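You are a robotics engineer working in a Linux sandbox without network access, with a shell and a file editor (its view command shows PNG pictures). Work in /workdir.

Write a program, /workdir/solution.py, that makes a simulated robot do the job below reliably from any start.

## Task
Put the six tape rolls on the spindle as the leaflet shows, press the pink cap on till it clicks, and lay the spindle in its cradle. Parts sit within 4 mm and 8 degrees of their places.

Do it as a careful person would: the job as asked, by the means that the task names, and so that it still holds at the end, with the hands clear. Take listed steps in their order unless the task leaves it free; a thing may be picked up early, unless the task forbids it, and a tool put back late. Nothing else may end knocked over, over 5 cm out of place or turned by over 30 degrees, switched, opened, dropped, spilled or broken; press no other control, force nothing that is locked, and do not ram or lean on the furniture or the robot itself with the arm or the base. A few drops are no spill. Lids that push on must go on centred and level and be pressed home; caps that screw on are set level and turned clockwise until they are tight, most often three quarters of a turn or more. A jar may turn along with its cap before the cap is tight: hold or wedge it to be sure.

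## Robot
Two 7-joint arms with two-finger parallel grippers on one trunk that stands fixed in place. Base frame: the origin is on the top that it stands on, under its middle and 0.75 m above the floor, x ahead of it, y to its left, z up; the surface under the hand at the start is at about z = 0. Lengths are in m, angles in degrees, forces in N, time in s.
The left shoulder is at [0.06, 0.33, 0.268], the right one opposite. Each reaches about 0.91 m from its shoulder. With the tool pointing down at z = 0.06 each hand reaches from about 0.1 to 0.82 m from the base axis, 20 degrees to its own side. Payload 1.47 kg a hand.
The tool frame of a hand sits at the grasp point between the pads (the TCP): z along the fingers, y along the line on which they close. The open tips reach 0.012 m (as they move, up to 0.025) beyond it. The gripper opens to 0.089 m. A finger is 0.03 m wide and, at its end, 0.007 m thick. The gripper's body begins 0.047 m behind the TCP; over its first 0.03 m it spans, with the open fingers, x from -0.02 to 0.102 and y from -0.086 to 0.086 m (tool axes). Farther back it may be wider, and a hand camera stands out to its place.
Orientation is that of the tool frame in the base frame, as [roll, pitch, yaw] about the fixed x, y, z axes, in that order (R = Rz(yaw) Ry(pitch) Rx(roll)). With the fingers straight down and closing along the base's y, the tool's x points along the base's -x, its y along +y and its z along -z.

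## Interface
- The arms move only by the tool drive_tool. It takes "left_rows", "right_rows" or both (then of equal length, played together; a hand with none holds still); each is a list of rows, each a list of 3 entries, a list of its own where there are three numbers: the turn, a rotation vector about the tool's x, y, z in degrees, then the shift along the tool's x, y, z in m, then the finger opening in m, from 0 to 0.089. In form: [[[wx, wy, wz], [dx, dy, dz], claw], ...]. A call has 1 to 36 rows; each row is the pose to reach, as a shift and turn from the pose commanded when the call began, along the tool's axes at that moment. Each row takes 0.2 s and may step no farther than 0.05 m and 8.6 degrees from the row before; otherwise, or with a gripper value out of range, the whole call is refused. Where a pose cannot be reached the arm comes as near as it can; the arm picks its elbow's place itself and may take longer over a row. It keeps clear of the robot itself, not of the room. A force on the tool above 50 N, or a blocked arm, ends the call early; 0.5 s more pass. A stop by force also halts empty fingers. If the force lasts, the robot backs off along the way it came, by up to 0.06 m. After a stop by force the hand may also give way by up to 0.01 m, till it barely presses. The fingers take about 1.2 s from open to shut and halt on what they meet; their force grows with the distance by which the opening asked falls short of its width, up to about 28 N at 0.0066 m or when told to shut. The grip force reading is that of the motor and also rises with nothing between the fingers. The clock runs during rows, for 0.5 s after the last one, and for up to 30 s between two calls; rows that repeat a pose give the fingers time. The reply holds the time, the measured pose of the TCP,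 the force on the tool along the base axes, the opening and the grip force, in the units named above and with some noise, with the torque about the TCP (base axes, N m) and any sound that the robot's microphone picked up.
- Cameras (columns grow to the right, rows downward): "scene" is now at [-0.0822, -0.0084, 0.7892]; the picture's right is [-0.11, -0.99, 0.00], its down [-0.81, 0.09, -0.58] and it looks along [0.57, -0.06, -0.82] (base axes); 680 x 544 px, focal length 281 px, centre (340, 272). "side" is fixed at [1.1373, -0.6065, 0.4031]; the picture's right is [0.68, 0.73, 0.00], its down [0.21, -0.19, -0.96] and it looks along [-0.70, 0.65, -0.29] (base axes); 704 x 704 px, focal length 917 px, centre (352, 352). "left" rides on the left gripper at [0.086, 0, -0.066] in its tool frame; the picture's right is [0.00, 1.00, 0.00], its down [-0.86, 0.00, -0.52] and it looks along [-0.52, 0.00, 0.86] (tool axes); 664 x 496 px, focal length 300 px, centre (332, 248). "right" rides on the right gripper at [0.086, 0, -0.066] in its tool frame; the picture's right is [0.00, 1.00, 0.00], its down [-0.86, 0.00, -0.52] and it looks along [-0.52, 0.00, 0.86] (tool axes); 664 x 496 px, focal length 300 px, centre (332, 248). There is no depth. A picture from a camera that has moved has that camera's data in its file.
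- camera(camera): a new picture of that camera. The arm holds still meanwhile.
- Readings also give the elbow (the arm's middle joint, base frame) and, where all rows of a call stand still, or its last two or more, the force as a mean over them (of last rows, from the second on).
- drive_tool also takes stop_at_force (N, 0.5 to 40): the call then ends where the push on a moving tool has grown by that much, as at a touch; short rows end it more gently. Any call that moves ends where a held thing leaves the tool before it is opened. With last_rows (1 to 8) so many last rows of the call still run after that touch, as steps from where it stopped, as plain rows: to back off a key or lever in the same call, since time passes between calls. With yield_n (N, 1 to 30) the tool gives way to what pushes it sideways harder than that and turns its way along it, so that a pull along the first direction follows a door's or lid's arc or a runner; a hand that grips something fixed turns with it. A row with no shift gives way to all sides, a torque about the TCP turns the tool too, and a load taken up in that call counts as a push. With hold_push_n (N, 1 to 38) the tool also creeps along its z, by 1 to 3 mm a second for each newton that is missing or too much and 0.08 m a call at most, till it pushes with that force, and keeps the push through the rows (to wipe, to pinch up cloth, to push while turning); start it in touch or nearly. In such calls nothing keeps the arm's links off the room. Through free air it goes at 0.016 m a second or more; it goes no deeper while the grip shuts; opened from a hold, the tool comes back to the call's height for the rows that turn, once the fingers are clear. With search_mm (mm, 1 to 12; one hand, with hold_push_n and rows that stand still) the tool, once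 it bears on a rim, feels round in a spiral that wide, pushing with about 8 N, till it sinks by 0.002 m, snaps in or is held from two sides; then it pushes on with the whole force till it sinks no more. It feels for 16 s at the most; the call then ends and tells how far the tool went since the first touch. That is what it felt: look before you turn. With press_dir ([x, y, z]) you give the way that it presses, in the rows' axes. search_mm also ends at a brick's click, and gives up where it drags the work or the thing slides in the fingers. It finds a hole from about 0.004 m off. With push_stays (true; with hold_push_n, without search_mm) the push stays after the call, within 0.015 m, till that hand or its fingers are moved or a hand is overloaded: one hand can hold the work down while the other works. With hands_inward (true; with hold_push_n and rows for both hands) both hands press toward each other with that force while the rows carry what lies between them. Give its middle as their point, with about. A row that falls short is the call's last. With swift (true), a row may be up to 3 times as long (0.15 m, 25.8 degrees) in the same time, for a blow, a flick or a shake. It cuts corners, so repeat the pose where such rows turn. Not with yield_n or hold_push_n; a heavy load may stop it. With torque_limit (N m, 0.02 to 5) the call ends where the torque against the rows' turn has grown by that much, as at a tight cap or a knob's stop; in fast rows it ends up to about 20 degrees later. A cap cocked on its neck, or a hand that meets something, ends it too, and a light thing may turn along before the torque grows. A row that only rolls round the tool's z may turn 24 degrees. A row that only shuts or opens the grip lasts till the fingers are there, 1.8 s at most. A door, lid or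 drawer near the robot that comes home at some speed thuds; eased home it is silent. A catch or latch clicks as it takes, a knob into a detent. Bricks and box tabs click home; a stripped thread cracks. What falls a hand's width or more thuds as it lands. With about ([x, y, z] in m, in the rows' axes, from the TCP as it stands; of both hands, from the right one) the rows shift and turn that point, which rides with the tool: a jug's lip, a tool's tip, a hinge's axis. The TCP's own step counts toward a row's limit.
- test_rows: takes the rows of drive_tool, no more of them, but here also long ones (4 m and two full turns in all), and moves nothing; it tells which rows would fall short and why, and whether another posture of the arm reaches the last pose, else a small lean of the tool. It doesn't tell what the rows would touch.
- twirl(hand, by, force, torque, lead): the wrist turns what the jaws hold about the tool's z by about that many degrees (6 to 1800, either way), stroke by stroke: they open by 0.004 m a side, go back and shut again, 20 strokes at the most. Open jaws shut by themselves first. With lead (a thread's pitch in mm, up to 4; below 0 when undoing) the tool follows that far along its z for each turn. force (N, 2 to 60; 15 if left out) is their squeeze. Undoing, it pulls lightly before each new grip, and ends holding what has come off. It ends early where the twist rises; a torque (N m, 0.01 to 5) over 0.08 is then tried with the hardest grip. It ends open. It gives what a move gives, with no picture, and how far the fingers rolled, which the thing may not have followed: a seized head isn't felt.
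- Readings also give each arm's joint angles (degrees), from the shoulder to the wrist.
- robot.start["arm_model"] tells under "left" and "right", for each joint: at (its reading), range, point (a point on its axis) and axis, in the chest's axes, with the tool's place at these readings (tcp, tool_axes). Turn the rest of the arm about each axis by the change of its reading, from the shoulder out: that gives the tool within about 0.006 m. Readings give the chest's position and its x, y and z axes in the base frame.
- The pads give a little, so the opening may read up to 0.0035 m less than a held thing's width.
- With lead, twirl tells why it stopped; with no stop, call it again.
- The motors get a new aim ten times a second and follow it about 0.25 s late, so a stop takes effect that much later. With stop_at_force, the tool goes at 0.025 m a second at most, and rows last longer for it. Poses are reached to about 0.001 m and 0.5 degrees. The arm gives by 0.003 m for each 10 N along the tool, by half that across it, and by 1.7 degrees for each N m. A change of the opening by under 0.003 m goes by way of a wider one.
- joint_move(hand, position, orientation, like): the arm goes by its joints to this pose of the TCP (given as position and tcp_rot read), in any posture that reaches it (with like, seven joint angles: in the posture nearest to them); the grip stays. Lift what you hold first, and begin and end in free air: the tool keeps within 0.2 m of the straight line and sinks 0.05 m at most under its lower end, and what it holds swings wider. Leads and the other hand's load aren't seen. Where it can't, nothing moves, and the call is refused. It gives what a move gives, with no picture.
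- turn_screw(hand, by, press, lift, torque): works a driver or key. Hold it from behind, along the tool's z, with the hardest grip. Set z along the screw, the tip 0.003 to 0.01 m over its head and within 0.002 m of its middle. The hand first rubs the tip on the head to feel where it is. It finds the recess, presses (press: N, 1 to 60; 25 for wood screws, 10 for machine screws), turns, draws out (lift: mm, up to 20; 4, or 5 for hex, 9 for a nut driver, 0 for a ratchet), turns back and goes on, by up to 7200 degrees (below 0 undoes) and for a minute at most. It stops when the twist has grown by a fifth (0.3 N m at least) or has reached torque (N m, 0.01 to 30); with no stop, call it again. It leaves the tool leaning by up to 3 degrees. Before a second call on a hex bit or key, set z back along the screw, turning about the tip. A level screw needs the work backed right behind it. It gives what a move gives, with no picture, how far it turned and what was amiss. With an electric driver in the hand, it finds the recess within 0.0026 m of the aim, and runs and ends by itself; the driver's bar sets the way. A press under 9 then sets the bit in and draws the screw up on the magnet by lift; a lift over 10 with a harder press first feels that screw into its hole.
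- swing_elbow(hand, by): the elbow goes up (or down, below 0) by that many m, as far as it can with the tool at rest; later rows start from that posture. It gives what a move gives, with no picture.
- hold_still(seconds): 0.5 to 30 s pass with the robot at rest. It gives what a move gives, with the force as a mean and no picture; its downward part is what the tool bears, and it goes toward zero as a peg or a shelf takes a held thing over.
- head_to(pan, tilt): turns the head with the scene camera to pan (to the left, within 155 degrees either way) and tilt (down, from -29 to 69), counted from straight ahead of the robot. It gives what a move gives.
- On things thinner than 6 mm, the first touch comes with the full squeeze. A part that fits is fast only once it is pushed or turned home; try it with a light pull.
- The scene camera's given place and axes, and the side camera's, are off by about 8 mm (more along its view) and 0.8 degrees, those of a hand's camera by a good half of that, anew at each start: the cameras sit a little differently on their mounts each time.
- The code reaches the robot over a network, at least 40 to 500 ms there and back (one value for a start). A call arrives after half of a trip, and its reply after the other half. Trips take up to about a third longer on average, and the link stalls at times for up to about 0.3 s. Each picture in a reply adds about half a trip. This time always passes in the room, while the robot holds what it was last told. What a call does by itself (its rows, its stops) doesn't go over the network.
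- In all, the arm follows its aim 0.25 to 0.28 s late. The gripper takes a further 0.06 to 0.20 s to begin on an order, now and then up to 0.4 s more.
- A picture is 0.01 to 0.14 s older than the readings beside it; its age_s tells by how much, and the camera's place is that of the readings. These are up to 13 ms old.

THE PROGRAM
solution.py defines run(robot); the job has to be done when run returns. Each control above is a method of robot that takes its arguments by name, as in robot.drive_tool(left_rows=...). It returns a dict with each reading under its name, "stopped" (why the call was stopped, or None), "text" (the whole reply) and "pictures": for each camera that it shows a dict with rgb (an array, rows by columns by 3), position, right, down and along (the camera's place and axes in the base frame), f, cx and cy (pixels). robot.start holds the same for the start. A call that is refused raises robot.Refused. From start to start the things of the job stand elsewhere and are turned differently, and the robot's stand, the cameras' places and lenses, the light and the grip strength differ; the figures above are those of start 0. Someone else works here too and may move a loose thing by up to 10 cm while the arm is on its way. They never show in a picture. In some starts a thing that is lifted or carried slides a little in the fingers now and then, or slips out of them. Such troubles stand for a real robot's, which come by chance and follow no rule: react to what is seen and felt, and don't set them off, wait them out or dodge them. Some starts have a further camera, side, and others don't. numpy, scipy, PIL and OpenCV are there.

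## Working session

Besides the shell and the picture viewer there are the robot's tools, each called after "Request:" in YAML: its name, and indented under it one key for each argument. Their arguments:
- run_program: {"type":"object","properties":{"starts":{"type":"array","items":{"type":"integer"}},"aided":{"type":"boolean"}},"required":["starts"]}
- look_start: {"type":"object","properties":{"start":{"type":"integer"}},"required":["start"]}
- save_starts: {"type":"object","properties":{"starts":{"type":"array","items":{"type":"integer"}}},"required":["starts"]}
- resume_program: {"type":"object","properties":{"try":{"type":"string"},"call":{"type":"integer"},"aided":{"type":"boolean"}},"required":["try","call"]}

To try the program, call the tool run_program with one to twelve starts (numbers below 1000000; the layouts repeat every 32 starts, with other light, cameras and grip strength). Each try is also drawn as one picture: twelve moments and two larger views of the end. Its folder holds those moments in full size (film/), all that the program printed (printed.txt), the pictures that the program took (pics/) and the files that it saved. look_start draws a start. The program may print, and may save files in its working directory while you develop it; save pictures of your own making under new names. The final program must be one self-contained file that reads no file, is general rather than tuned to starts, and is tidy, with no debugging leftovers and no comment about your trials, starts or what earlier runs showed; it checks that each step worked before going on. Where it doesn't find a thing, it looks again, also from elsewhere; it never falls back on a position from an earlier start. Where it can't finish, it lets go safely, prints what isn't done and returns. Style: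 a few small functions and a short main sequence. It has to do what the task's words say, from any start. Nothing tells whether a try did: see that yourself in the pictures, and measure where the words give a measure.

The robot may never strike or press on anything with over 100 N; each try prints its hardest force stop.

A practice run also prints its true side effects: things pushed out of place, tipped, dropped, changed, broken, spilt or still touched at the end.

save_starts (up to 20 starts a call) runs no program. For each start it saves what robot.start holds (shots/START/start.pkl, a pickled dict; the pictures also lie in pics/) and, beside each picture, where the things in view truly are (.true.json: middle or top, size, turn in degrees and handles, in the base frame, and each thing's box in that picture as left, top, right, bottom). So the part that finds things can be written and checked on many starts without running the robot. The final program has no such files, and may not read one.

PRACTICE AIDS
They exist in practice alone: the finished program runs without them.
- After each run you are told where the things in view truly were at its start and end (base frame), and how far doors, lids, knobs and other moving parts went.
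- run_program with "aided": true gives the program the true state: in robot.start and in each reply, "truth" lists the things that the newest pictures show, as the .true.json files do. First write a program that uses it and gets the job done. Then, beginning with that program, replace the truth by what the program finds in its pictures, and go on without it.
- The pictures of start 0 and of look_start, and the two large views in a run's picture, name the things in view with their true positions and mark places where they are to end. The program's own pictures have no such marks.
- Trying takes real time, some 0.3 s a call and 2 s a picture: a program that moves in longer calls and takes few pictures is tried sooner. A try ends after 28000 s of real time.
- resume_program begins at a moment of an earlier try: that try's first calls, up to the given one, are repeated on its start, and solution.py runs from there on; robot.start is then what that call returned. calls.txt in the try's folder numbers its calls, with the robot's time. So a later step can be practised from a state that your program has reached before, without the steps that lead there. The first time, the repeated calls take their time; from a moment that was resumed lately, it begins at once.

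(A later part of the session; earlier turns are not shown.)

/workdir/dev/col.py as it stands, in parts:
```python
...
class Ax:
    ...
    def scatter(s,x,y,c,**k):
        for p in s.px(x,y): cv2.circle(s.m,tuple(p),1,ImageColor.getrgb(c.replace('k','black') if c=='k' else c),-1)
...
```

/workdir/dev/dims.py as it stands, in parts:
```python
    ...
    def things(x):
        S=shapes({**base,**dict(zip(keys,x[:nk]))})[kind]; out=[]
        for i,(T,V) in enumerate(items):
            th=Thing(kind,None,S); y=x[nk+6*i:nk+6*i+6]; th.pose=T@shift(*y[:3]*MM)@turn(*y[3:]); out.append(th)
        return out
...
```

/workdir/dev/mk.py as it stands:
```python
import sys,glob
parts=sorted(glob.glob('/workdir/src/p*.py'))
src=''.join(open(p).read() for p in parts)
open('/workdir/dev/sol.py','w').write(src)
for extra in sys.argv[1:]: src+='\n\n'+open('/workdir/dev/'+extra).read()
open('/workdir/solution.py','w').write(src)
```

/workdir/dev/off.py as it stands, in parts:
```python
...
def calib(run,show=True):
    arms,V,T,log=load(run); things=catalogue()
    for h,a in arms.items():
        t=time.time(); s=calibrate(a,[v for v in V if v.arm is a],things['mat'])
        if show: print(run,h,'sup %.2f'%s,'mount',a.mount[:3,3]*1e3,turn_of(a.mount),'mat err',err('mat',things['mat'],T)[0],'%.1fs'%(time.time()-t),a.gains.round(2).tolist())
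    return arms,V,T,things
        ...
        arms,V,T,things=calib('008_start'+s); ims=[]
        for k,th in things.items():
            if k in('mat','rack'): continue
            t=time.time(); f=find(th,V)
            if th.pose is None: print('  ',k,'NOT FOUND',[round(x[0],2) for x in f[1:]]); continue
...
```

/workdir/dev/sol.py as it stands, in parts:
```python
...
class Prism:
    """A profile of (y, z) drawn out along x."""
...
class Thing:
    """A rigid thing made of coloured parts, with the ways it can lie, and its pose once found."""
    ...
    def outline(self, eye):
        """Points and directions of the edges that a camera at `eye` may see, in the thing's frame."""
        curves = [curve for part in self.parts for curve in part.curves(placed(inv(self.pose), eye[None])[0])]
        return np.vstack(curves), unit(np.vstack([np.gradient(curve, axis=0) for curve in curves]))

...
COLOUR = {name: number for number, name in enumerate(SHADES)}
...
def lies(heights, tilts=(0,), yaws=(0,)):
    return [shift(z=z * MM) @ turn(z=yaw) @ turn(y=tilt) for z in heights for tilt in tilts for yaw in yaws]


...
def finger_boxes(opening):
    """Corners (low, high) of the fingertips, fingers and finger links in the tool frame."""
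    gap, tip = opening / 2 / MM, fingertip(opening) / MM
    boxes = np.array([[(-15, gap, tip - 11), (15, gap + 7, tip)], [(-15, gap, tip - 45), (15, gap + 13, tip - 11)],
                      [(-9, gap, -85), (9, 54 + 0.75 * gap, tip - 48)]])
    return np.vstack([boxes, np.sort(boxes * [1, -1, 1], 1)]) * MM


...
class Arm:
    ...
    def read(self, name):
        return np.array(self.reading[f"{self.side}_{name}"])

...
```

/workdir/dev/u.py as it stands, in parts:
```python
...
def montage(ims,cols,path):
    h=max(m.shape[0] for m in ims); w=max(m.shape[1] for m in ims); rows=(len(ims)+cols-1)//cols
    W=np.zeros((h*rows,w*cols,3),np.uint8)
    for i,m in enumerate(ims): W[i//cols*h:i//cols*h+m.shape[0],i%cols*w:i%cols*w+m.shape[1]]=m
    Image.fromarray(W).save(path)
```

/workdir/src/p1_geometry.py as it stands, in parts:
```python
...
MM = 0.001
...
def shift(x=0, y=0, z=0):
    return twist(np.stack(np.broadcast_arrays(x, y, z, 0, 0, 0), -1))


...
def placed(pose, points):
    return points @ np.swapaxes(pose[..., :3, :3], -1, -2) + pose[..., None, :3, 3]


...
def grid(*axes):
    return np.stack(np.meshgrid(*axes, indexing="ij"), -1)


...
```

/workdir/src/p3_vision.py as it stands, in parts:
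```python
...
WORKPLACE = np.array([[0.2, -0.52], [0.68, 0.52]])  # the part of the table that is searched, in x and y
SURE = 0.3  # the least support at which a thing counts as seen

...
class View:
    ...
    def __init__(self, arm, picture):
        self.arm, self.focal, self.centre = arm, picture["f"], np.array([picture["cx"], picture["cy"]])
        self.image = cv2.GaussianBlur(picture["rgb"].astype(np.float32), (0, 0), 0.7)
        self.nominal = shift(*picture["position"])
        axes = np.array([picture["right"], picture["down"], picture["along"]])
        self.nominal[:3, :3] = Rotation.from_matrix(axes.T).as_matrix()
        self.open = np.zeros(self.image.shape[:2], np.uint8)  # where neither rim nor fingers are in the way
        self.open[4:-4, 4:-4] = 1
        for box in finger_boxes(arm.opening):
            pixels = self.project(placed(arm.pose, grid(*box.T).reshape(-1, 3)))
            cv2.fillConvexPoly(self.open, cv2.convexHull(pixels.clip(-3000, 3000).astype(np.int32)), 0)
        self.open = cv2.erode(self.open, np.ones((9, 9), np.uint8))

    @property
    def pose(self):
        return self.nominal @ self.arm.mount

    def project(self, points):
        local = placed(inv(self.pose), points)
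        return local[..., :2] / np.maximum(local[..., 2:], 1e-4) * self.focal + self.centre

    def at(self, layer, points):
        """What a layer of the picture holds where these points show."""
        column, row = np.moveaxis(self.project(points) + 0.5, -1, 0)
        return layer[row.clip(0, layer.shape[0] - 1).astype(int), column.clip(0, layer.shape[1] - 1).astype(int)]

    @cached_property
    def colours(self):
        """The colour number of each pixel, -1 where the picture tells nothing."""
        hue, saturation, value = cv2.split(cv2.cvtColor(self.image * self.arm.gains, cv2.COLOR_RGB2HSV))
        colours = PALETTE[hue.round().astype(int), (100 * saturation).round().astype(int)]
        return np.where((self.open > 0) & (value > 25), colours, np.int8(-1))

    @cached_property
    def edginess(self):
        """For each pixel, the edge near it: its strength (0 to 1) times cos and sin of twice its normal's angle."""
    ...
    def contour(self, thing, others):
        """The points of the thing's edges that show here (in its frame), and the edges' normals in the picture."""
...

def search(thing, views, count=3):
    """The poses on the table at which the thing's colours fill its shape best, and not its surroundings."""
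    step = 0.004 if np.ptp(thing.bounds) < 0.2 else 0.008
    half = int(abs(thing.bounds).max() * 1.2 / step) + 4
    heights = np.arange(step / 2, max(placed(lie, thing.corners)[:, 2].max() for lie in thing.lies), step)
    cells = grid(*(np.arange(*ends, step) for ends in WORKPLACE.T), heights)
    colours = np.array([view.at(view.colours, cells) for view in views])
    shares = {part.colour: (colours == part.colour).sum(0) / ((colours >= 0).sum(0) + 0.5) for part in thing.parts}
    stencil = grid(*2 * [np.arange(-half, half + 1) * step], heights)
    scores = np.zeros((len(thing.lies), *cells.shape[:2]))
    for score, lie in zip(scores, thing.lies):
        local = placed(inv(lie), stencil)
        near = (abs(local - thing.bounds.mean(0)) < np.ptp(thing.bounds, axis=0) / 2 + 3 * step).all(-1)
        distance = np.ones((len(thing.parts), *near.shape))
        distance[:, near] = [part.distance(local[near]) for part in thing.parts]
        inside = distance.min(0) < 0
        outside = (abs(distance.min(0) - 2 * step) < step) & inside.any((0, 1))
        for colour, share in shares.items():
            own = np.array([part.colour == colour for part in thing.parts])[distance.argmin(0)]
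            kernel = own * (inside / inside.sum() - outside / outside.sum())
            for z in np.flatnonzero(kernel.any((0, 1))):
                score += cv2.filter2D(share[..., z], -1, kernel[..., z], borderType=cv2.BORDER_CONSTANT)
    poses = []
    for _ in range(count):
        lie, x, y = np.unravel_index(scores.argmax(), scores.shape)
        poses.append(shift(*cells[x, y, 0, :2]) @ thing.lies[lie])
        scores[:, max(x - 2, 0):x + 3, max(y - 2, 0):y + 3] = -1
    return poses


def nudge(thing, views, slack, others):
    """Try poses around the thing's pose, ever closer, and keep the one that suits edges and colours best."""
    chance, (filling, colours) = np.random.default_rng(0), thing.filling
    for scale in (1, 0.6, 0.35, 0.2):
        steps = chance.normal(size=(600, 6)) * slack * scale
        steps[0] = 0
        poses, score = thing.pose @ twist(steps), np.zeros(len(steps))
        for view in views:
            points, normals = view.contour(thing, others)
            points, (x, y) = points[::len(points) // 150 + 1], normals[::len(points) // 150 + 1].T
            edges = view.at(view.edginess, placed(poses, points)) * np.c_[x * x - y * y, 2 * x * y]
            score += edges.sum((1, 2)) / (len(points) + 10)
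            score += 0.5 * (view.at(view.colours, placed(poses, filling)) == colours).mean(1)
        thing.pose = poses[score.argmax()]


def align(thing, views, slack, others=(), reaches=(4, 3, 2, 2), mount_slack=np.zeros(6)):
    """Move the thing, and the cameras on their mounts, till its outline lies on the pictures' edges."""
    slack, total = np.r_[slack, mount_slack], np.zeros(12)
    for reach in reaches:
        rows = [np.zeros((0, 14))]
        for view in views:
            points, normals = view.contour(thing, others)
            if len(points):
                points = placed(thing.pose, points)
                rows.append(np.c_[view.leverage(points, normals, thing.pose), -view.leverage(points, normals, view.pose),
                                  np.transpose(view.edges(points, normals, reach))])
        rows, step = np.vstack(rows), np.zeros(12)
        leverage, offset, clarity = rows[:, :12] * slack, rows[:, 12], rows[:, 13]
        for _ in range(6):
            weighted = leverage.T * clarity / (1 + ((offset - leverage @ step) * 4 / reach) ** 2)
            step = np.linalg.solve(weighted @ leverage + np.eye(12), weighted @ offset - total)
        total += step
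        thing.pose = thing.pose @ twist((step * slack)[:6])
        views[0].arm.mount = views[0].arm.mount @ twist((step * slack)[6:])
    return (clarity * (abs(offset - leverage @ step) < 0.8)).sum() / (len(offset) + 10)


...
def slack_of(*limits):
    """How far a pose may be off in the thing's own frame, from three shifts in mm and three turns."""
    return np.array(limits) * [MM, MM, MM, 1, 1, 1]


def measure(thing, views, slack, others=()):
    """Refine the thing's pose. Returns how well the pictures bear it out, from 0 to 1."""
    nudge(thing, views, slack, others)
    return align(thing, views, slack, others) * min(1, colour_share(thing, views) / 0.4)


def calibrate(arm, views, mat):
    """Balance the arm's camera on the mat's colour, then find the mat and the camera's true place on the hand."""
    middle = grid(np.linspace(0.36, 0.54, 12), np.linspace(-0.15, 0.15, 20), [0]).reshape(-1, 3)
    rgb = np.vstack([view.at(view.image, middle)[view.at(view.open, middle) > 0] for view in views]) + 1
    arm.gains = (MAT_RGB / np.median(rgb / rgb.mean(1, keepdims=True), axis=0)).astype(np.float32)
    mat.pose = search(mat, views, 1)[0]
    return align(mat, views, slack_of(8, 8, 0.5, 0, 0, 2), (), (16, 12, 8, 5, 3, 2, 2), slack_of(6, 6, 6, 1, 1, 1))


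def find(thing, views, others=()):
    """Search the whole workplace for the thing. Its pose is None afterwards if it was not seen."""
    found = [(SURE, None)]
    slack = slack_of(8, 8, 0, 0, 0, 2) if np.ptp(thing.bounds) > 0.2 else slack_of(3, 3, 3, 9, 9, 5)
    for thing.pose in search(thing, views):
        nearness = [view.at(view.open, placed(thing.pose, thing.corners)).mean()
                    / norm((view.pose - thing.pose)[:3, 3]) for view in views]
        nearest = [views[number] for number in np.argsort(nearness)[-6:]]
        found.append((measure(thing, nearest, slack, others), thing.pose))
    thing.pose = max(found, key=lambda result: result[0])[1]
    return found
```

View /workdir/pics/m.png

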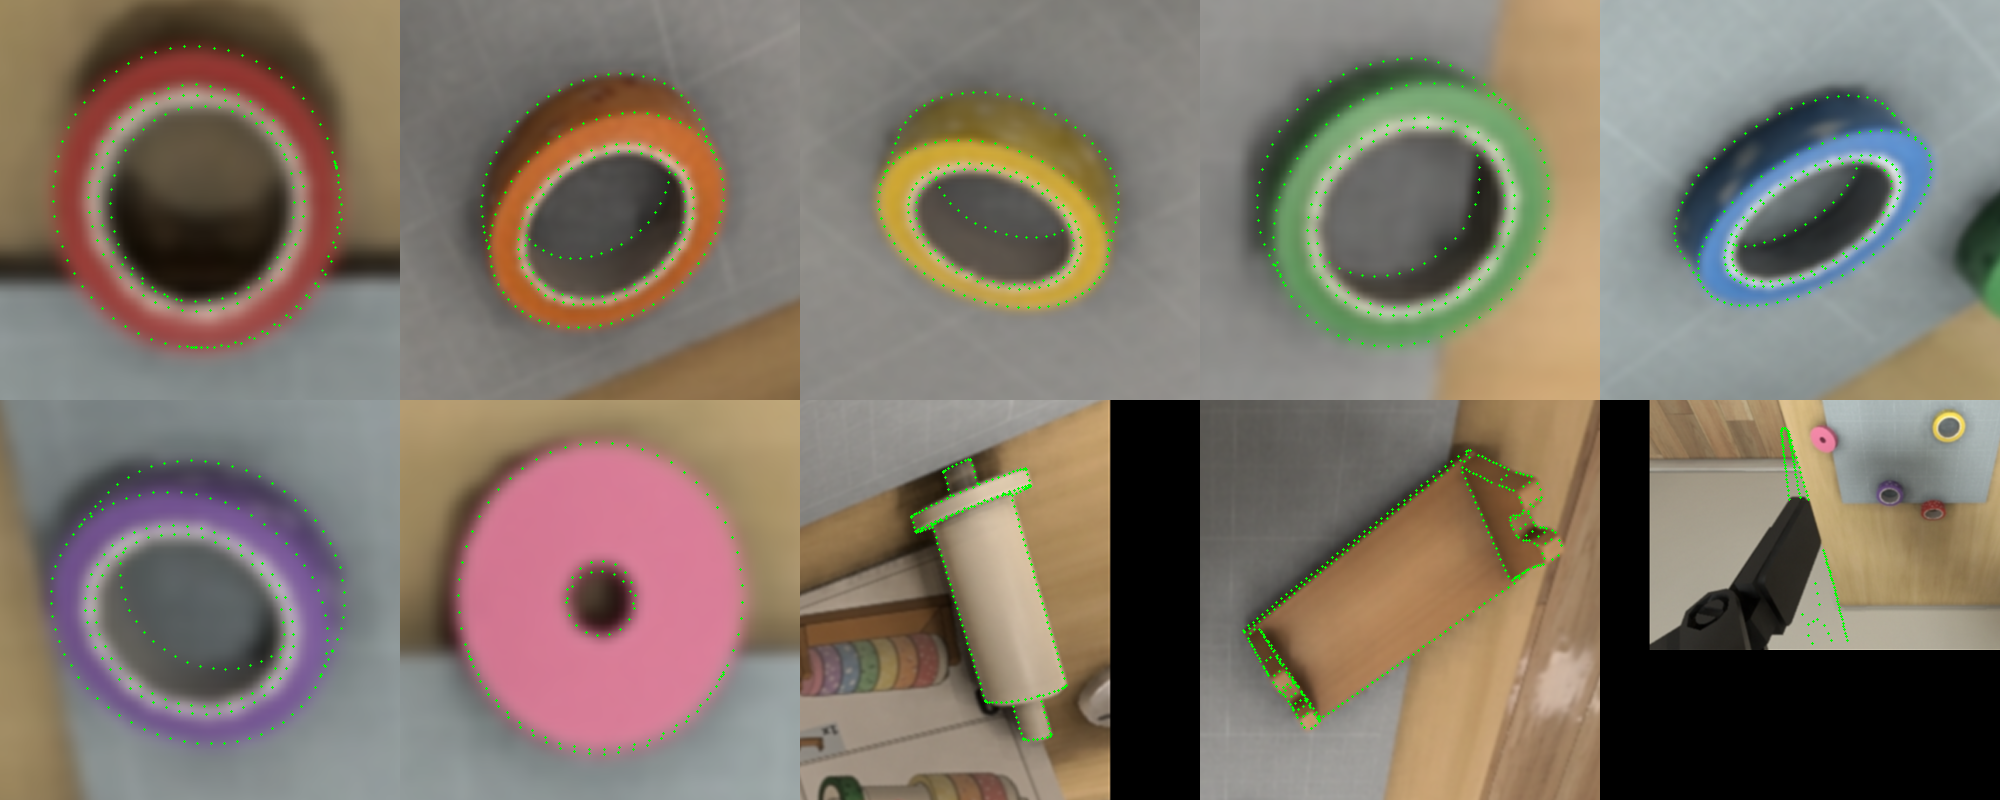

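```bash
cd /workdir && python3 - <<'EOF'
import re
s=open('src/p1_geometry.py').read()
i=s.index('    @cached_property\n    def filling')
s=s[:i]+'''    def scatter(self, low, high):
        """Points at a signed distance from `low` to `high`, each with the colour of the nearest part."""
        points = np.random.default_rng(0).uniform(self.bounds[0] - high, self.bounds[1] + high, (20000, 3))
        distance = np.array([part.distance(points) for part in self.parts])
        kept = (low < distance.min(0)) & (distance.min(0) < high)
        return points[kept], np.array([part.colour for part in self.parts])[distance.argmin(0)[kept]]

    @cached_property
    def filling(self):
        return [column[:120] for column in self.scatter(-1, -MM)]
'''
open('src/p1_geometry.py','w').write(s)
s=open('src/p3_vision.py').read()
i=s.index('def search('); j=s.index('def nudge(')
s=s[:i]+'''def search(thing, views, region, count):
    """The poses on the table at which the thing's colours fill its shape best, and not its surroundings."""
    step = 0.004 if np.ptp(thing.bounds) < 0.2 else 0.008
    (filling, colours), (shell, shell_colours) = thing.filling, thing.scatter(step, 3 * step)
    top = max(placed(lie, thing.corners)[:, 2].max() for lie in thing.lies)
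    cells = grid(np.arange(0, top + step, step), *(np.arange(*ends, step) for ends in region.T))[..., [1, 2, 0]]
    seen = np.array([view.at(view.colours, cells.astype(np.float32)) for view in views])
    rim, (_, rows, columns, _) = int(2 * abs(thing.bounds).max() / step) + 4, cells.shape
    shares = {colour: np.pad((seen == colour).sum(0) / ((seen >= 0).sum(0) + 0.5), [(0, 0), (rim, rim), (rim, rim)])
              for colour in set(colours) | set(shell_colours)}

    def share(points, colours):
        return np.mean([shares[colour][max(z, 0), rim + x:, rim + y:][:rows, :columns]
                        for (x, y, z), colour in zip((points / step).round().astype(int), colours)], 0)

    scores, poses = [], []
    for lie in thing.lies:
        inside, outside = placed(lie, filling), placed(lie, shell)
        beside = np.flatnonzero((outside[:, 2] > inside[:, 2].min()) & (outside[:, 2] < inside[:, 2].max()))[:150]
        scores.append(share(inside, colours) - share(outside[beside], shell_colours[beside]))
    scores = np.array(scores)
    for _ in range(count):
        lie, x, y = np.unravel_index(scores.argmax(), scores.shape)
        poses.append(shift(*cells[0, x, y]) @ thing.lies[lie])
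        scores[:, max(x - 1, 0):x + 2, max(y - 1, 0):y + 2] = -1
    return poses


'''+s[j:]
s=s.replace("search(mat, views, 1)[0]","search(mat, views, WORKPLACE, 1)[0]").replace("def find(thing, views, others=()):","def find(thing, views, others=(), region=WORKPLACE):").replace("in search(thing, views):","in search(thing, views, region, 3):")
s=s.replace("SURE = 0.3","BACKDROP = np.array([[0.08, -0.4], [0.34, 0.4]])  # and the part where the leaflet is looked for\nSURE = 0.3")
open('src/p3_vision.py','w').write(s)
s=open('dev/off.py').read()
s=s.replace("f=find(th,V)","f=find(th,V,(),BACKDROP if k=='leaflet' else WORKPLACE)").replace("a.gains.round(2).tolist()","(a.gains*100).round()")
open('dev/off.py','w').write(s)
EOF
cd dev; python3 mk.py; python3 -m cProfile -s tottime off.py 1 | head -40; python3 -c "import numpy; numpy.show_config()" | grep -i -E "name|thread" | head
```

```text
008_start1 left sup 0.81 mount [-1.6  5.5  2.9] [-0.  -0.2  0.3] mat err [-0.3 -0.1 -0.3] 0.7s [ 94.  98. 108.]
008_start1 right sup 0.86 mount [4.3 4.5 0.7] [-0.5 -0.1  0.1] mat err [-0.2 -0.1  0.4] 0.8s [ 88. 100. 113.]
   red [-0.2  0.4 -0.1] tilt 4 yaw -30 [0.69, 0.69, 0.7] 4.8s
   orange [-0.3  0.  -0.4] tilt 0 yaw 82 [0.85, 0.85, 0.51] 4.6s
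   yellow [-0.2 -0.1 -0.2] tilt 1 yaw 31 [0.77, 0.77, 0.77] 3.1s
   green [-0.4 -0.2 -0.3] tilt 1 yaw -10 [0.86, 0.86, 0.32] 2.9s
   blue [-0.2 -0.2 -0.4] tilt 0 yaw 11 [0.91, 0.9, 0.9] 2.8s
   purple [-0.2 -0.  -0.1] tilt 0 yaw 42 [0.76, 0.37, 0.75] 3.2s
   pink [ 0.1 -0.   0.3] tilt -0 yaw -5 [0.9, 0.89, 0.89] 3.1s
   spindle [ -7.7 148.6 -37.2] tilt 52 yaw 52 [0.32, 0.28, 0.3] 7.8s
   cradle [-0.2 -0.2 -0.8] tilt 0 yaw -0 [0.72, 0.73, 0.72] 10.5s
   leaflet [ -8.6 158.5  -0. ] tilt 0 yaw -0 [0.21, 0.3, 0.33] 2.1s
         3590312 function calls (3574668 primitive calls) in 48.566 seconds

   Ordered by: internal time

   ncalls  tottime  percall  cumtime  percall filename:lineno(function)
   143188    9.214    0.000    9.214    0.000 {built-in method numpy.asanyarray}
    21310    7.060    0.000    7.167    0.000 sol.py:46(placed)
    43602    5.969    0.000    5.969    0.000 {method 'reduce' of 'numpy.ufunc' objects}
     7754    5.076    0.001    9.822    0.001 sol.py:266(project)
     1938    4.598    0.002    6.129    0.003 sol.py:58(polygon_distance)
     3790    2.224    0.001   12.832    0.003 sol.py:270(at)
     1534    1.037    0.001    9.509    0.006 sol.py:125(distance)
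     1534    0.872    0.001   15.638    0.010 sol.py:290(contour)
    31216    0.832    0.000    0.832    0.000 _methods.py:98(_clip)
    27304    0.767    0.000    1.210    0.000 _function_base_impl.py:994(gradient)
    66360    0.734    0.000    0.734    0.000 {method 'astype' of 'numpy.ndarray' objects}
       17    0.713    0.042    0.713    0.042 {method 'encode' of 'ImagingEncoder' objects}
    28842    0.684    0.000    1.131    0.000 function_base.py:26(linspace)
     2412    0.375    0.000    0.375    0.000 {remap}
       30    0.365    0.012   17.781    0.593 sol.py:352(nudge)
    14412    0.339    0.000    0.679    0.000 _linalg.py:557(inv)
      804    0.339    0.000    0.998    0.001 sol.py:302(edges)
    11880    0.316    0.000    1.003    0.000 sol.py:85(curves)
     8476    0.304    0.000    0.319    0.000 shape_base.py:380(stack)
    52258    0.284    0.000    0.422    0.000 numeric.py:1420(normalize_axis_tuple)
      548    0.245    0.000   11.788    0.022 sol.py:335(share)
    20008    0.228    0.000    1.602    0.000 sol.py:68(line)
       12    0.194    0.016   18.518    1.543 sol.py:324(search)
      "name": "gcc",
      "name": "cython",
      "name": "gcc",
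      "name": "scipy-openblas",
      "openblas configuration": "OpenBLAS 0.3.30  USE64BITINT DYNAMIC_ARCH NO_AFFINITY Haswell MAX_THREADS=64",
      "name": "scipy-openblas",
      "openblas configuration": "OpenBLAS 0.3.30  USE64BITINT DYNAMIC_ARCH NO_AFFINITY Haswell MAX_THREADS=64",
numpy/__config__.py:155: UserWarning: Install `pyyaml` for better output
  warnings.warn("Install `pyyaml` for better output", stacklevel=1)
```

```bash
cd /workdir && python3 - <<'EOF'
s=open('src/p3_vision.py').read()
i=s.index('        self.open = np.zeros('); j=s.index('    @property\n    def pose')
s=s[:i]+'''        fingers = sum(self.cover(placed(arm.pose, grid(*box.T).reshape(-1, 3))) for box in finger_boxes(arm.opening))
        self.open = cv2.erode(np.uint8(fingers == 0), np.ones((11, 11), np.uint8), borderValue=0) > 0

'''+s[j:]
s=s.replace('''    def at(self, layer''','''    def cover(self, points):
        """The mask of the pixels that the hull of these points covers."""
        mask = np.zeros(self.image.shape[:2], np.uint8)
        ahead = points[placed(inv(self.pose), points)[:, 2] > 0.01]
        return cv2.fillConvexPoly(mask, cv2.convexHull(self.project(ahead).astype(np.int32)), 1) if len(ahead) else mask

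    def at(self, layer''')
s=s.replace("(self.open > 0) &","self.open &").replace("[view.at(view.open, middle) > 0]","[view.at(view.open, middle)]")
s=s.replace('''def search(thing, views, region, count):''','''def search(thing, views, backdrop=None):''')
s=s.replace('''    """The poses on the table at which''','''    """Yield the poses on the table at which''').replace("region.T","WORKPLACE.T")
s=s.replace('''    seen = np.array([view.at(view.colours, cells.astype(np.float32)) for view in views])
''','''    hidden = [view.cover(placed(backdrop.pose, backdrop.filling[0])) if backdrop else 0 for view in views]
    seen = np.array([view.at(np.where(mask, -1, view.colours), cells) for view, mask in zip(views, hidden)])
''')
s=s.replace('''    hidden = [view.cover(placed(backdrop.pose, backdrop.filling[0])) if backdrop else 0 for view in views]
''','''    printed = placed(backdrop.pose, backdrop.outline(np.zeros(3))[0]) if backdrop else np.zeros((0, 3))
''').replace("np.where(mask, -1, view.colours), cells) for view, mask in zip(views, hidden)","np.where(view.cover(printed), -1, view.colours), cells) for view in views")
s=s.replace('''        return np.mean([shares[colour][max(z, 0), rim + x:, rim + y:][:rows, :columns]
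                        for (x, y, z), colour in zip((points / step).round().astype(int), colours)], 0)''','''        return sum(shares[colour][max(z, 0), rim + x:, rim + y:][:rows, :columns]
                   for (x, y, z), colour in zip((points / step).round().astype(int), colours)) / len(points)''')
s=s.replace("scores, poses = [], []","scores = []").replace("    for _ in range(count):\n","    for _ in range(6):\n").replace("        poses.append(shift(*cells[0, x, y]) @ thing.lies[lie])\n","        yield shift(*cells[0, x, y]) @ thing.lies[lie]\n").replace("max(y - 1, 0):y + 2] = -1\n    return poses\n","max(y - 1, 0):y + 2] = -1\n")
s=s.replace("search(mat, views, WORKPLACE, 1)[0]","next(search(mat, views))")
s=s.replace("BACKDROP = np.array([[0.08, -0.4], [0.34, 0.4]])  # and the part where the leaflet is looked for\n","")
i=s.index('def find(')
s=s[:i]+'''def find(thing, views, leaflet, others=()):
    """Search the whole workplace for the thing. Its pose is None afterwards if it was not seen."""
    found = [(SURE, None)]
    for thing.pose in search(thing, views, leaflet):
        nearness = [view.at(view.open, placed(thing.pose, thing.corners)).mean()
                    / norm((view.pose - thing.pose)[:3, 3]) for view in views]
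        nearest = [views[number] for number in np.argsort(nearness)[-6:]]
        found.append((measure(thing, nearest, slack_of(3, 3, 3, 9, 9, 5), others), thing.pose))
        if found[-1][0] > 0.65:
            break
    thing.pose = max(found, key=lambda result: result[0])[1]
    return found


def find_leaflet(leaflet, views):
    """The leaflet is found by its foot, which stands out against the table."""
    foot = Prism(COLOUR["white"], [(0, 0), (40, 0), (40, 12), (6, 12)], *leaflet.bounds[:, 0] / MM)
    leaflet.pose = next(search(Thing(leaflet.name, [foot], leaflet.lies), views))
    return measure(leaflet, views, slack_of(15, 8, 0, 0, 0, 2))
'''
open('src/p3_vision.py','w').write(s)
s=open('dev/off.py').read()
s=s.replace("f=find(th,V,(),BACKDROP if k=='leaflet' else WORKPLACE)","f=find(th,V,things['leaflet']) if k!='leaflet' else [0,(find_leaflet(th,V),)]").replace("for k,th in things.items():","for k,th in reversed(things.items()):")
open('dev/off.py','w').write(s)
EOF
cd dev; python3 mk.py; export OPENBLAS_NUM_THREADS=1; (python3 off.py 0 1 2 3 4 5 > a.txt &  python3 off.py 6 7 8 10 13 15 > b.txt; wait); cat a.txt b.txt | grep -E "008|spindle|cradle|leaflet|NOT|pink"; cat a.txt b.txt | grep -vE "008|spindle|cradle|leaflet|NOT|pink" | awk '{print}' | tr -s ' ' | paste - - - | cut -c1-220
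```

```text
008_start0 left sup 0.84 mount [-0.5 -3.8 -2.6] [-0.4 -0.   0.2] mat err [ 0.7  0.4 -0.2] 0.8s [ 95. 100. 105.]
008_start0 right sup 0.85 mount [-1.1 -0.9  3.9] [ 0.1 -0.  -0. ] mat err [ 0.5  0.4 -0.1] 0.7s [ 94.  99. 106.]
   leaflet [-3.6  0.4 -0. ] tilt 0 yaw -0 [0.5] 2.3s
   cradle [ 0.6  0.3 -1. ] tilt 0 yaw 0 [0.79] 4.5s
   spindle [0.1 0.7 0.2] tilt -0 yaw -43 [0.79] 4.7s
   pink [ 0.6  0.8 -0.3] tilt -0 yaw -60 [0.91] 1.1s
008_start1 left sup 0.81 mount [-1.6  5.5  2.9] [-0.  -0.2  0.3] mat err [-0.3 -0.1 -0.3] 0.8s [ 94.  98. 108.]
008_start1 right sup 0.87 mount [4.3 4.5 0.7] [-0.5 -0.1  0.1] mat err [-0.2 -0.1  0.4] 0.8s [ 88. 100. 113.]
   leaflet [-4.6 -0.1  0. ] tilt nan yaw -0 [0.47] 1.9s
   cradle [-0.2 -0.3 -0.8] tilt 0 yaw -0 [0.72] 3.3s
   spindle [-0.2 -0.3 -0.2] tilt 0 yaw 61 [0.72] 4.3s
   pink [ 0.1 -0.   0.3] tilt -0 yaw -5 [0.89] 1.2s
008_start2 left sup 0.87 mount [-0.9  2.9  0.8] [ 0.  -0.3 -0.3] mat err [ 0.4 -0.1 -0.3] 0.8s [ 94.  98. 107.]
008_start2 right sup 0.87 mount [-3.8 -7.   4.5] [0.5 0.5 0.3] mat err [ 0.3 -0.   0.6] 0.8s [ 90.  99. 111.]
   leaflet [-3.4 -0.3 -0. ] tilt 0 yaw -0 [0.52] 1.8s
   cradle [ 0.5 -0.  -0.6] tilt 0 yaw -0 [0.76] 3.4s
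   spindle [ 1.  -0.4 -0.2] tilt 0 yaw 30 [0.72] 4.5s
   pink [0.4 0.2 0.5] tilt 0 yaw 36 [0.91] 1.1s
008_start3 left sup 0.85 mount [ 0.3  1.2 -2.5] [-0.3 -0.2  0. ] mat err [0.2 0.7 0.1] 0.7s [ 90. 100. 110.]
008_start3 right sup 0.91 mount [-1.9 -2.1 -1.7] [ 0.2  0.5 -0.2] mat err [-0.2  1.  -0.3] 0.7s [ 92. 101. 106.]
   leaflet [361.7 331.1  -0. ] tilt 0 yaw -2 [0.29] 1.7s
   cradle [ 268.3 -795.3   -2. ] tilt 19 yaw -26 [0.3, 0.22, 0.21, 0.26, 0.28, 0.21] 12.4s
   spindle [-0.1  0.7 -0.5] tilt 0 yaw -0 [0.15, 0.19, 0.74] 5.2s
   pink [0.1 0.7 0.2] tilt 1 yaw -77 [0.9] 1.1s
008_start4 left sup 0.80 mount [-0.9 -1.8  2.9] [-0.2 -0.1 -0.2] mat err [ 0.3  0.9 -0.5] 0.7s [ 86. 100. 116.]
008_start4 right sup 0.28 mount [  5.7 -24.3   5.2] [-2.4 -0.6  0.2] mat err [ 2.6 59.8  0.1] 0.7s [ 87.  99. 116.]
   leaflet [-3.5  1.4 -0. ] tilt 0 yaw -0 [0.25] 1.9s
   cradle [ 0.7  0.6 -1.1] tilt 0 yaw 0 [0.5, 0.55, 0.54, 0.54, 0.29, 0.28] 14.3s
   spindle [-0.6 -3.3 -1.6] tilt 4 yaw 25 [0.55, 0.55, 0.27, 0.55, 0.14, 0.55] 8.1s
   pink [-0.9  2.6  1.9] tilt -2 yaw -89 [0.4, 0.44, 0.42, 0.42, 0.41, 0.42] 3.7s
008_start5 left sup 0.83 mount [-2.9  1.6  6.7] [-0.  -0.4  0.1] mat err [-0.2  1.  -0.8] 0.5s [ 91.  99. 111.]
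008_start5 right sup 0.87 mount [-2.3 -1.   3.7] [-0.2 -0.6  0.1] mat err [-0.1  1.   0.2] 0.5s [ 89.  99. 112.]
   leaflet [-4.   0.1 -0. ] tilt 0 yaw -0 [0.48] 1.7s
   cradle [-0.3  0.8 -1. ] tilt 0 yaw -0 [0.75] 2.7s
   spindle [-0.1  0.8 -0.8] tilt 0 yaw -69 [0.75] 4.7s
   pink [-0.1  1.1 -0.1] tilt 1 yaw -24 [0.94] 1.0s
008_start6 left sup 0.83 mount [ 3.8  3.5 -1.7] [ 0.  -0.1  0.2] mat err [-0.9 -0.5 -0.5] 0.7s [ 95.  99. 105.]
008_start6 right sup 0.84 mount [2.9 2.1 1.3] [ 0.5 -0.3  0. ] mat err [-0.8 -0.2  0.3] 0.6s [ 93.  99. 108.]
   leaflet [-4.1 -0.5 -0. ] tilt 0 yaw -0 [0.62] 2.0s
   cradle [-0.7 -0.5 -0.3] tilt 0 yaw 0 [0.82] 4.1s
   spindle [-0.7 -0.6 -0.7] tilt 0 yaw -9 [0.72] 5.0s
   pink [-0.8 -0.4  0.7] tilt 0 yaw 0 [0.9] 1.2s
008_start7 left sup 0.86 mount [-5. -1. -3.] [-0.2  0.2  0.2] mat err [-0.7 -0.9 -0.5] 0.8s [ 97.  99. 103.]
008_start7 right sup 0.90 mount [ 1.  -6.  -2.9] [-0.2  0.4  0. ] mat err [-0.8 -0.7  0.2] 0.7s [ 91. 100. 109.]
   leaflet [-4.1 -0.7 -0. ] tilt 0 yaw 0 [0.58] 1.9s
   cradle [-0.6 -0.8 -0.8] tilt 0 yaw -0 [0.81] 3.2s
   spindle [-0.7 -0.9 -0.8] tilt 0 yaw 9 [0.77] 4.7s
   pink [-0.6 -0.7  0.2] tilt 0 yaw 71 [0.91] 1.2s
008_start8 left sup 0.83 mount [-1.5  0.3  7.1] [ 0.  -0.5  0.2] mat err [ 0.  -1.1 -0.2] 0.9s [ 92. 100. 107.]
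008_start8 right sup 0.88 mount [ 2.   2.8 -5.5] [-0.1  0.5 -0. ] mat err [-0.1 -1.1 -0. ] 0.8s [ 90. 100. 109.]
   leaflet [-3.6 -1.   0. ] tilt nan yaw -0 [0.46] 1.9s
   cradle [-0.1 -1.2 -0.9] tilt 0 yaw 0 [0.79] 2.9s
   spindle [ 0.1 -1.1 -1. ] tilt 0 yaw -74 [0.74] 4.5s
   pink [ 0.6 -1.  -0.2] tilt 0 yaw -86 [0.9] 1.1s
008_start10 left sup 0.85 mount [ 3.  -0.3  8.9] [-0.3  0.5  0.3] mat err [-0.2  0.3  0.2] 0.6s [ 91.  98. 110.]
008_start10 right sup 0.86 mount [-0.2 -0.1  6. ] [ 0.4 -0.4 -0.1] mat err [-0.5  0.5  0.2] 0.7s [ 97.  99. 104.]
   leaflet [-3.8 -0.   0. ] tilt nan yaw -0 [0.62] 1.7s
   cradle [-0.4  0.2 -0.6] tilt 0 yaw -0 [0.79] 2.8s
   spindle [-0.6  0.2  0.1] tilt 0 yaw -66 [0.79] 4.3s
   pink [-0.6  0.1 -0.2] tilt -1 yaw -22 [0.89] 1.0s
008_start13 left sup 0.64 mount [  7.5   1.7 -13.7] [ 0.  -0.5  0.1] mat err [-0.3  0.8 -0.3] 0.7s [ 92.  98. 110.]
008_start13 right sup 0.84 mount [-0.9  2.6 -0.8] [ 0.2  0.4 -0.4] mat err [-0.1  0.9  0.2] 0.7s [ 93.  98. 109.]
   leaflet [-3.7  0.9 -0. ] tilt 0 yaw 0 [0.44] 1.9s
   cradle [-0.1  0.7 -0.6] tilt 0 yaw 0 [0.76] 3.5s
   spindle [-0.1  0.6 -0.5] tilt 0 yaw -18 [0.68] 4.1s
   pink [-0.2  1.   0.2] tilt -0 yaw 5 [0.77] 1.0s
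008_start15 left sup 0.84 mount [-0.8  0.5 -2.1] [-0.3  0.1  0.2] mat err [-0.7  0.  -0.5] 0.7s [ 90.  97. 114.]
008_start15 right sup 0.87 mount [ 5.5 -1.4 -7.9] [-0.1 -0.3  0.4] mat err [-0.5  0.2  0.5] 0.7s [ 91.  98. 111.]
   leaflet [385.4 336.1   0. ] tilt nan yaw -1 [0.3] 1.6s
   cradle [-0.4  0.1 -0.6] tilt 0 yaw 0 [0.81] 3.1s
   spindle NOT FOUND [np.float64(0.15), np.float64(0.18), np.float64(0.17), np.float64(0.17), np.float64(0.14), np.float64(0.18)]
   pink [-0.7  0.2  0.7] tilt -0 yaw -46 [0.88] 1.1s
 purple [ 0.6 0.3 -0.8] tilt 1 yaw -53 [0.87] 1.4s	 blue [ 0.7 0.3 -0.4] tilt 0 yaw 2 [0.91] 1.5s	 green [ 0.8 0.7 -0.1] tilt -0 yaw 34 [0.88] 1.2s
 yellow [ 0.6 0.7 -0.6] tilt 0 yaw -85 [0.87] 1.2s	 orange [ 0.7 0.3 -0.5] tilt 1 yaw 65 [0.89] 1.3s	 red [ 0.6 0.3 -0.7] tilt 0 yaw 27 [0.92] 1.2s
 purple [-0.2 -0. -0.1] tilt 0 yaw 42 [0.76] 1.5s	 blue [-0.2 -0.2 -0.4] tilt 0 yaw 11 [0.9] 1.4s	 green [-0.4 -0.2 -0.3] tilt 1 yaw -10 [0.86] 1.4s
 yellow [-0.2 -0.1 -0.2] tilt 1 yaw 31 [0.77] 1.2s	 orange [-0.3 0. -0.4] tilt 0 yaw 81 [0.85] 1.3s	 red [-0.2 0.4 -0.2] tilt 4 yaw -38 [0.69] 1.3s
 purple [ 0.2 0.1 -0.3] tilt 2 yaw -85 [0.83] 1.4s	 blue [ 0.4 -0. -0.5] tilt 0 yaw -48 [0.87] 1.3s	 green [ 0.3 -0.2 -0.2] tilt 1 yaw -59 [0.78] 1.4s
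 yellow [ 0.2 -0. -0.6] tilt 1 yaw -6 [0.83] 1.4s	 orange [ 0.4 0. -0. ] tilt 0 yaw 18 [0.84] 1.3s	 red [ 0.2 0.1 -0.6] tilt 1 yaw -39 [0.85] 1.3s
 purple [0. 1.2 0.8] tilt 1 yaw -27 [0.76] 1.3s	 blue [ 0.1 0.9 -0.4] tilt 1 yaw -50 [0.76] 1.4s	 green [-0.3 0.9 0.5] tilt 1 yaw -17 [0.82] 1.2s
 yellow [ 0.1 0.7 -0.4] tilt 0 yaw -50 [0.85] 1.2s	 orange [ 0.1 0.7 -0.5] tilt 0 yaw 24 [0.94] 1.3s	 red [ 0.1 0.9 -0.2] tilt 0 yaw 14 [0.8] 1.3s
 purple [ 2.1 -0.2 -2.6] tilt 1 yaw -46 [0.52, 0.39, 0.33, 0.47, 0.49, 0.42] 4.7s	 blue [ 0.7 0.1 -0.2] tilt 4 yaw 24 [0.69] 1.2s	 green [ 2.1 -0.3 -1.3] tilt 10 yaw -14 [0.61, 0.62, 0.35, 0.34, 0.39, 0.36] 4.4s
 yellow [ 0.6 0.8 -0.5] tilt 0 yaw -17 [0.71] 1.0s	 orange [ 0.2 1. -1.6] tilt 2 yaw -45 [0.55, 0.48, 0.15, 0.63, 0.24, 0.3] 3.3s	 red [ 1.5 1.2 -3.3] tilt -2 yaw -11 [0.46, 0.46, 0.31, 0.49, 0.33, 0.31] 4.6s
 purple [-0.7 1. -0.3] tilt 1 yaw 66 [0.77] 1.0s	 blue [-0.1 0.8 -0.3] tilt 0 yaw 31 [0.88] 1.2s	 green [-0.1 1. -0.7] tilt 0 yaw 21 [0.85] 1.0s
 yellow [-0.2 0.9 -0.7] tilt 1 yaw 42 [0.81] 1.2s	 orange [-0.2 1. -0.7] tilt 1 yaw -18 [0.86] 1.2s	 red [-0.1 0.9 -1.3] tilt 1 yaw 50 [0.83] 1.2s
 purple [-0.7 -0.4 -0.6] tilt 0 yaw -49 [0.8] 1.5s	 blue [-0.8 -0.4 -0.1] tilt 1 yaw 5 [0.86] 1.1s	 green [-0.5 -0.6 0.2] tilt 0 yaw 7 [0.92] 1.3s
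 yellow [-0.7 -0.8 -0.6] tilt 2 yaw -63 [0.75] 1.1s	 orange [-1.3 -0.2 -0.8] tilt 3 yaw 38 [0.68] 1.3s	 red [-0.9 -0.5 -0.3] tilt 1 yaw 49 [0.76] 1.2s
 purple [-0.4 -0.7 -0.5] tilt 0 yaw -28 [0.89] 1.5s	 blue [-0.7 -0.9 -0.6] tilt 0 yaw -39 [0.92] 1.4s	 green [-0.9 -0.8 -0.5] tilt 1 yaw 48 [0.87] 1.3s
 yellow [-0.8 -0.9 -0.3] tilt 0 yaw 60 [0.84] 1.3s	 orange [-1.1 -0.7 -0.8] tilt 0 yaw 21 [0.9] 1.4s	 red [-0.6 -1. -0.5] tilt 0 yaw 88 [0.89] 1.4s
 purple [ 0. -1.1 -0.7] tilt 0 yaw -83 [0.89] 1.2s	 blue [ 0.1 -1.1 -0.4] tilt 0 yaw 21 [0.93] 1.4s	 green [ 0.5 -0.9 -0.3] tilt 0 yaw -29 [0.9] 1.2s
 yellow [-0.4 -0.9 -0.4] tilt 0 yaw 27 [0.9] 1.3s	 orange [ 0. -1.2 -0.4] tilt 0 yaw -48 [0.92] 1.3s	 red [-0.1 -0.5 -0.7] tilt 1 yaw -73 [0.84] 1.2s
 purple [-0.6 0.4 -0.3] tilt 0 yaw 32 [0.73] 1.1s	 blue [-0.3 0.5 -0. ] tilt 0 yaw -76 [0.84] 1.2s	 green [-0.3 0.3 -0.1] tilt 0 yaw 8 [0.86] 1.3s
 yellow [-0.3 0.5 -0.5] tilt 1 yaw 61 [0.73] 1.3s	 orange [-0.3 0.2 -0.3] tilt 0 yaw -38 [0.93] 1.4s	 red [-0.1 0.6 0.9] tilt 5 yaw -13 [0.68] 1.3s
 purple [-0. 0.8 -0.6] tilt 0 yaw 87 [0.85] 1.4s	 blue [-0. 0.8 -0.4] tilt 1 yaw 41 [0.77] 1.4s	 green [ 0. 0.9 -0.5] tilt 1 yaw -43 [0.84] 1.4s
 yellow [ 0.1 0.9 -0.4] tilt 1 yaw 3 [0.66] 1.3s	 orange [-0.1 0.8 -0.2] tilt 1 yaw -45 [0.86] 1.2s	 red [-0. 1. 0.4] tilt 3 yaw -1 [0.65, 0.4, 0.36, 0.64, 0.26, 0.64] 4.6s
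 purple [-0.6 0.2 -0.2] tilt 1 yaw -50 [0.82] 1.1s	 blue [-0.5 0. -0.1] tilt 1 yaw -3 [0.84] 1.1s	 green [-0.6 0.2 -0.4] tilt 0 yaw 25 [0.82] 1.3s
 yellow [-0.5 0.2 -0.5] tilt 0 yaw -44 [0.79] 1.2s	 orange [-0.7 0.2 -0.6] tilt 1 yaw 0 [0.8] 1.3s	 red [-0.4 0.2 -0.7] tilt 1 yaw 37 [0.89] 1.3s/workdir/dev/off.py:19: RuntimeWarning: invalid value encountered in arccos
  return (c-t['centre'])*1e3,np.degrees(np.arccos(th.pose[2,2]))-t['tilt'],(np.degrees(np.arctan2(th.pose[1,0],th.pose[0,0]))-t['yaw']+90)%180-90
/workdir/dev/off.py:19: RuntimeWarning: invalid value encountered in arccos
  return (c-t['centre'])*1e3,np.degrees(np.arccos(th.pose[2,2]))-t['tilt'],(np.degrees(np.arctan2(th.pose[1,0],th.pose[0,0]))-t['yaw']+90)%180-90
```

```bash
cd /workdir/dev; cat > lab.py <<'EOF'
from off import *
COL=np.array([(255,0,0),(255,128,0),(255,255,0),(0,200,0),(0,0,255),(140,0,200),(255,130,200),(120,70,20),(200,180,130),(255,255,255),(120,190,200),(0,0,0)],np.uint8)
ims=[]
for s,h in (('4','right'),('13','left')):
    arms,V,T,things=calib('008_start'+s); W=[v for v in V if v.arm.side==h]
    calibrate(arms[h],W,things['mat'])
    for v in W[:4]:
        m=v.image.clip(0,255).astype(np.uint8)
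        for p in v.project(placed(things['mat'].pose,v.contour(things['mat'],())[0])): cv2.circle(m,tuple(p.round().astype(int)),1,(255,0,0),-1)
        ims.append(m)
    ims+=[COL[v.colours] for v in W[:4]]
montage([cv2.resize(m,None,fx=.75,fy=.75,interpolation=cv2.INTER_AREA) for m in ims],4,'/workdir/pics/m.png')
EOF
python3 lab.py >/dev/null
```

```text
(no output)
```

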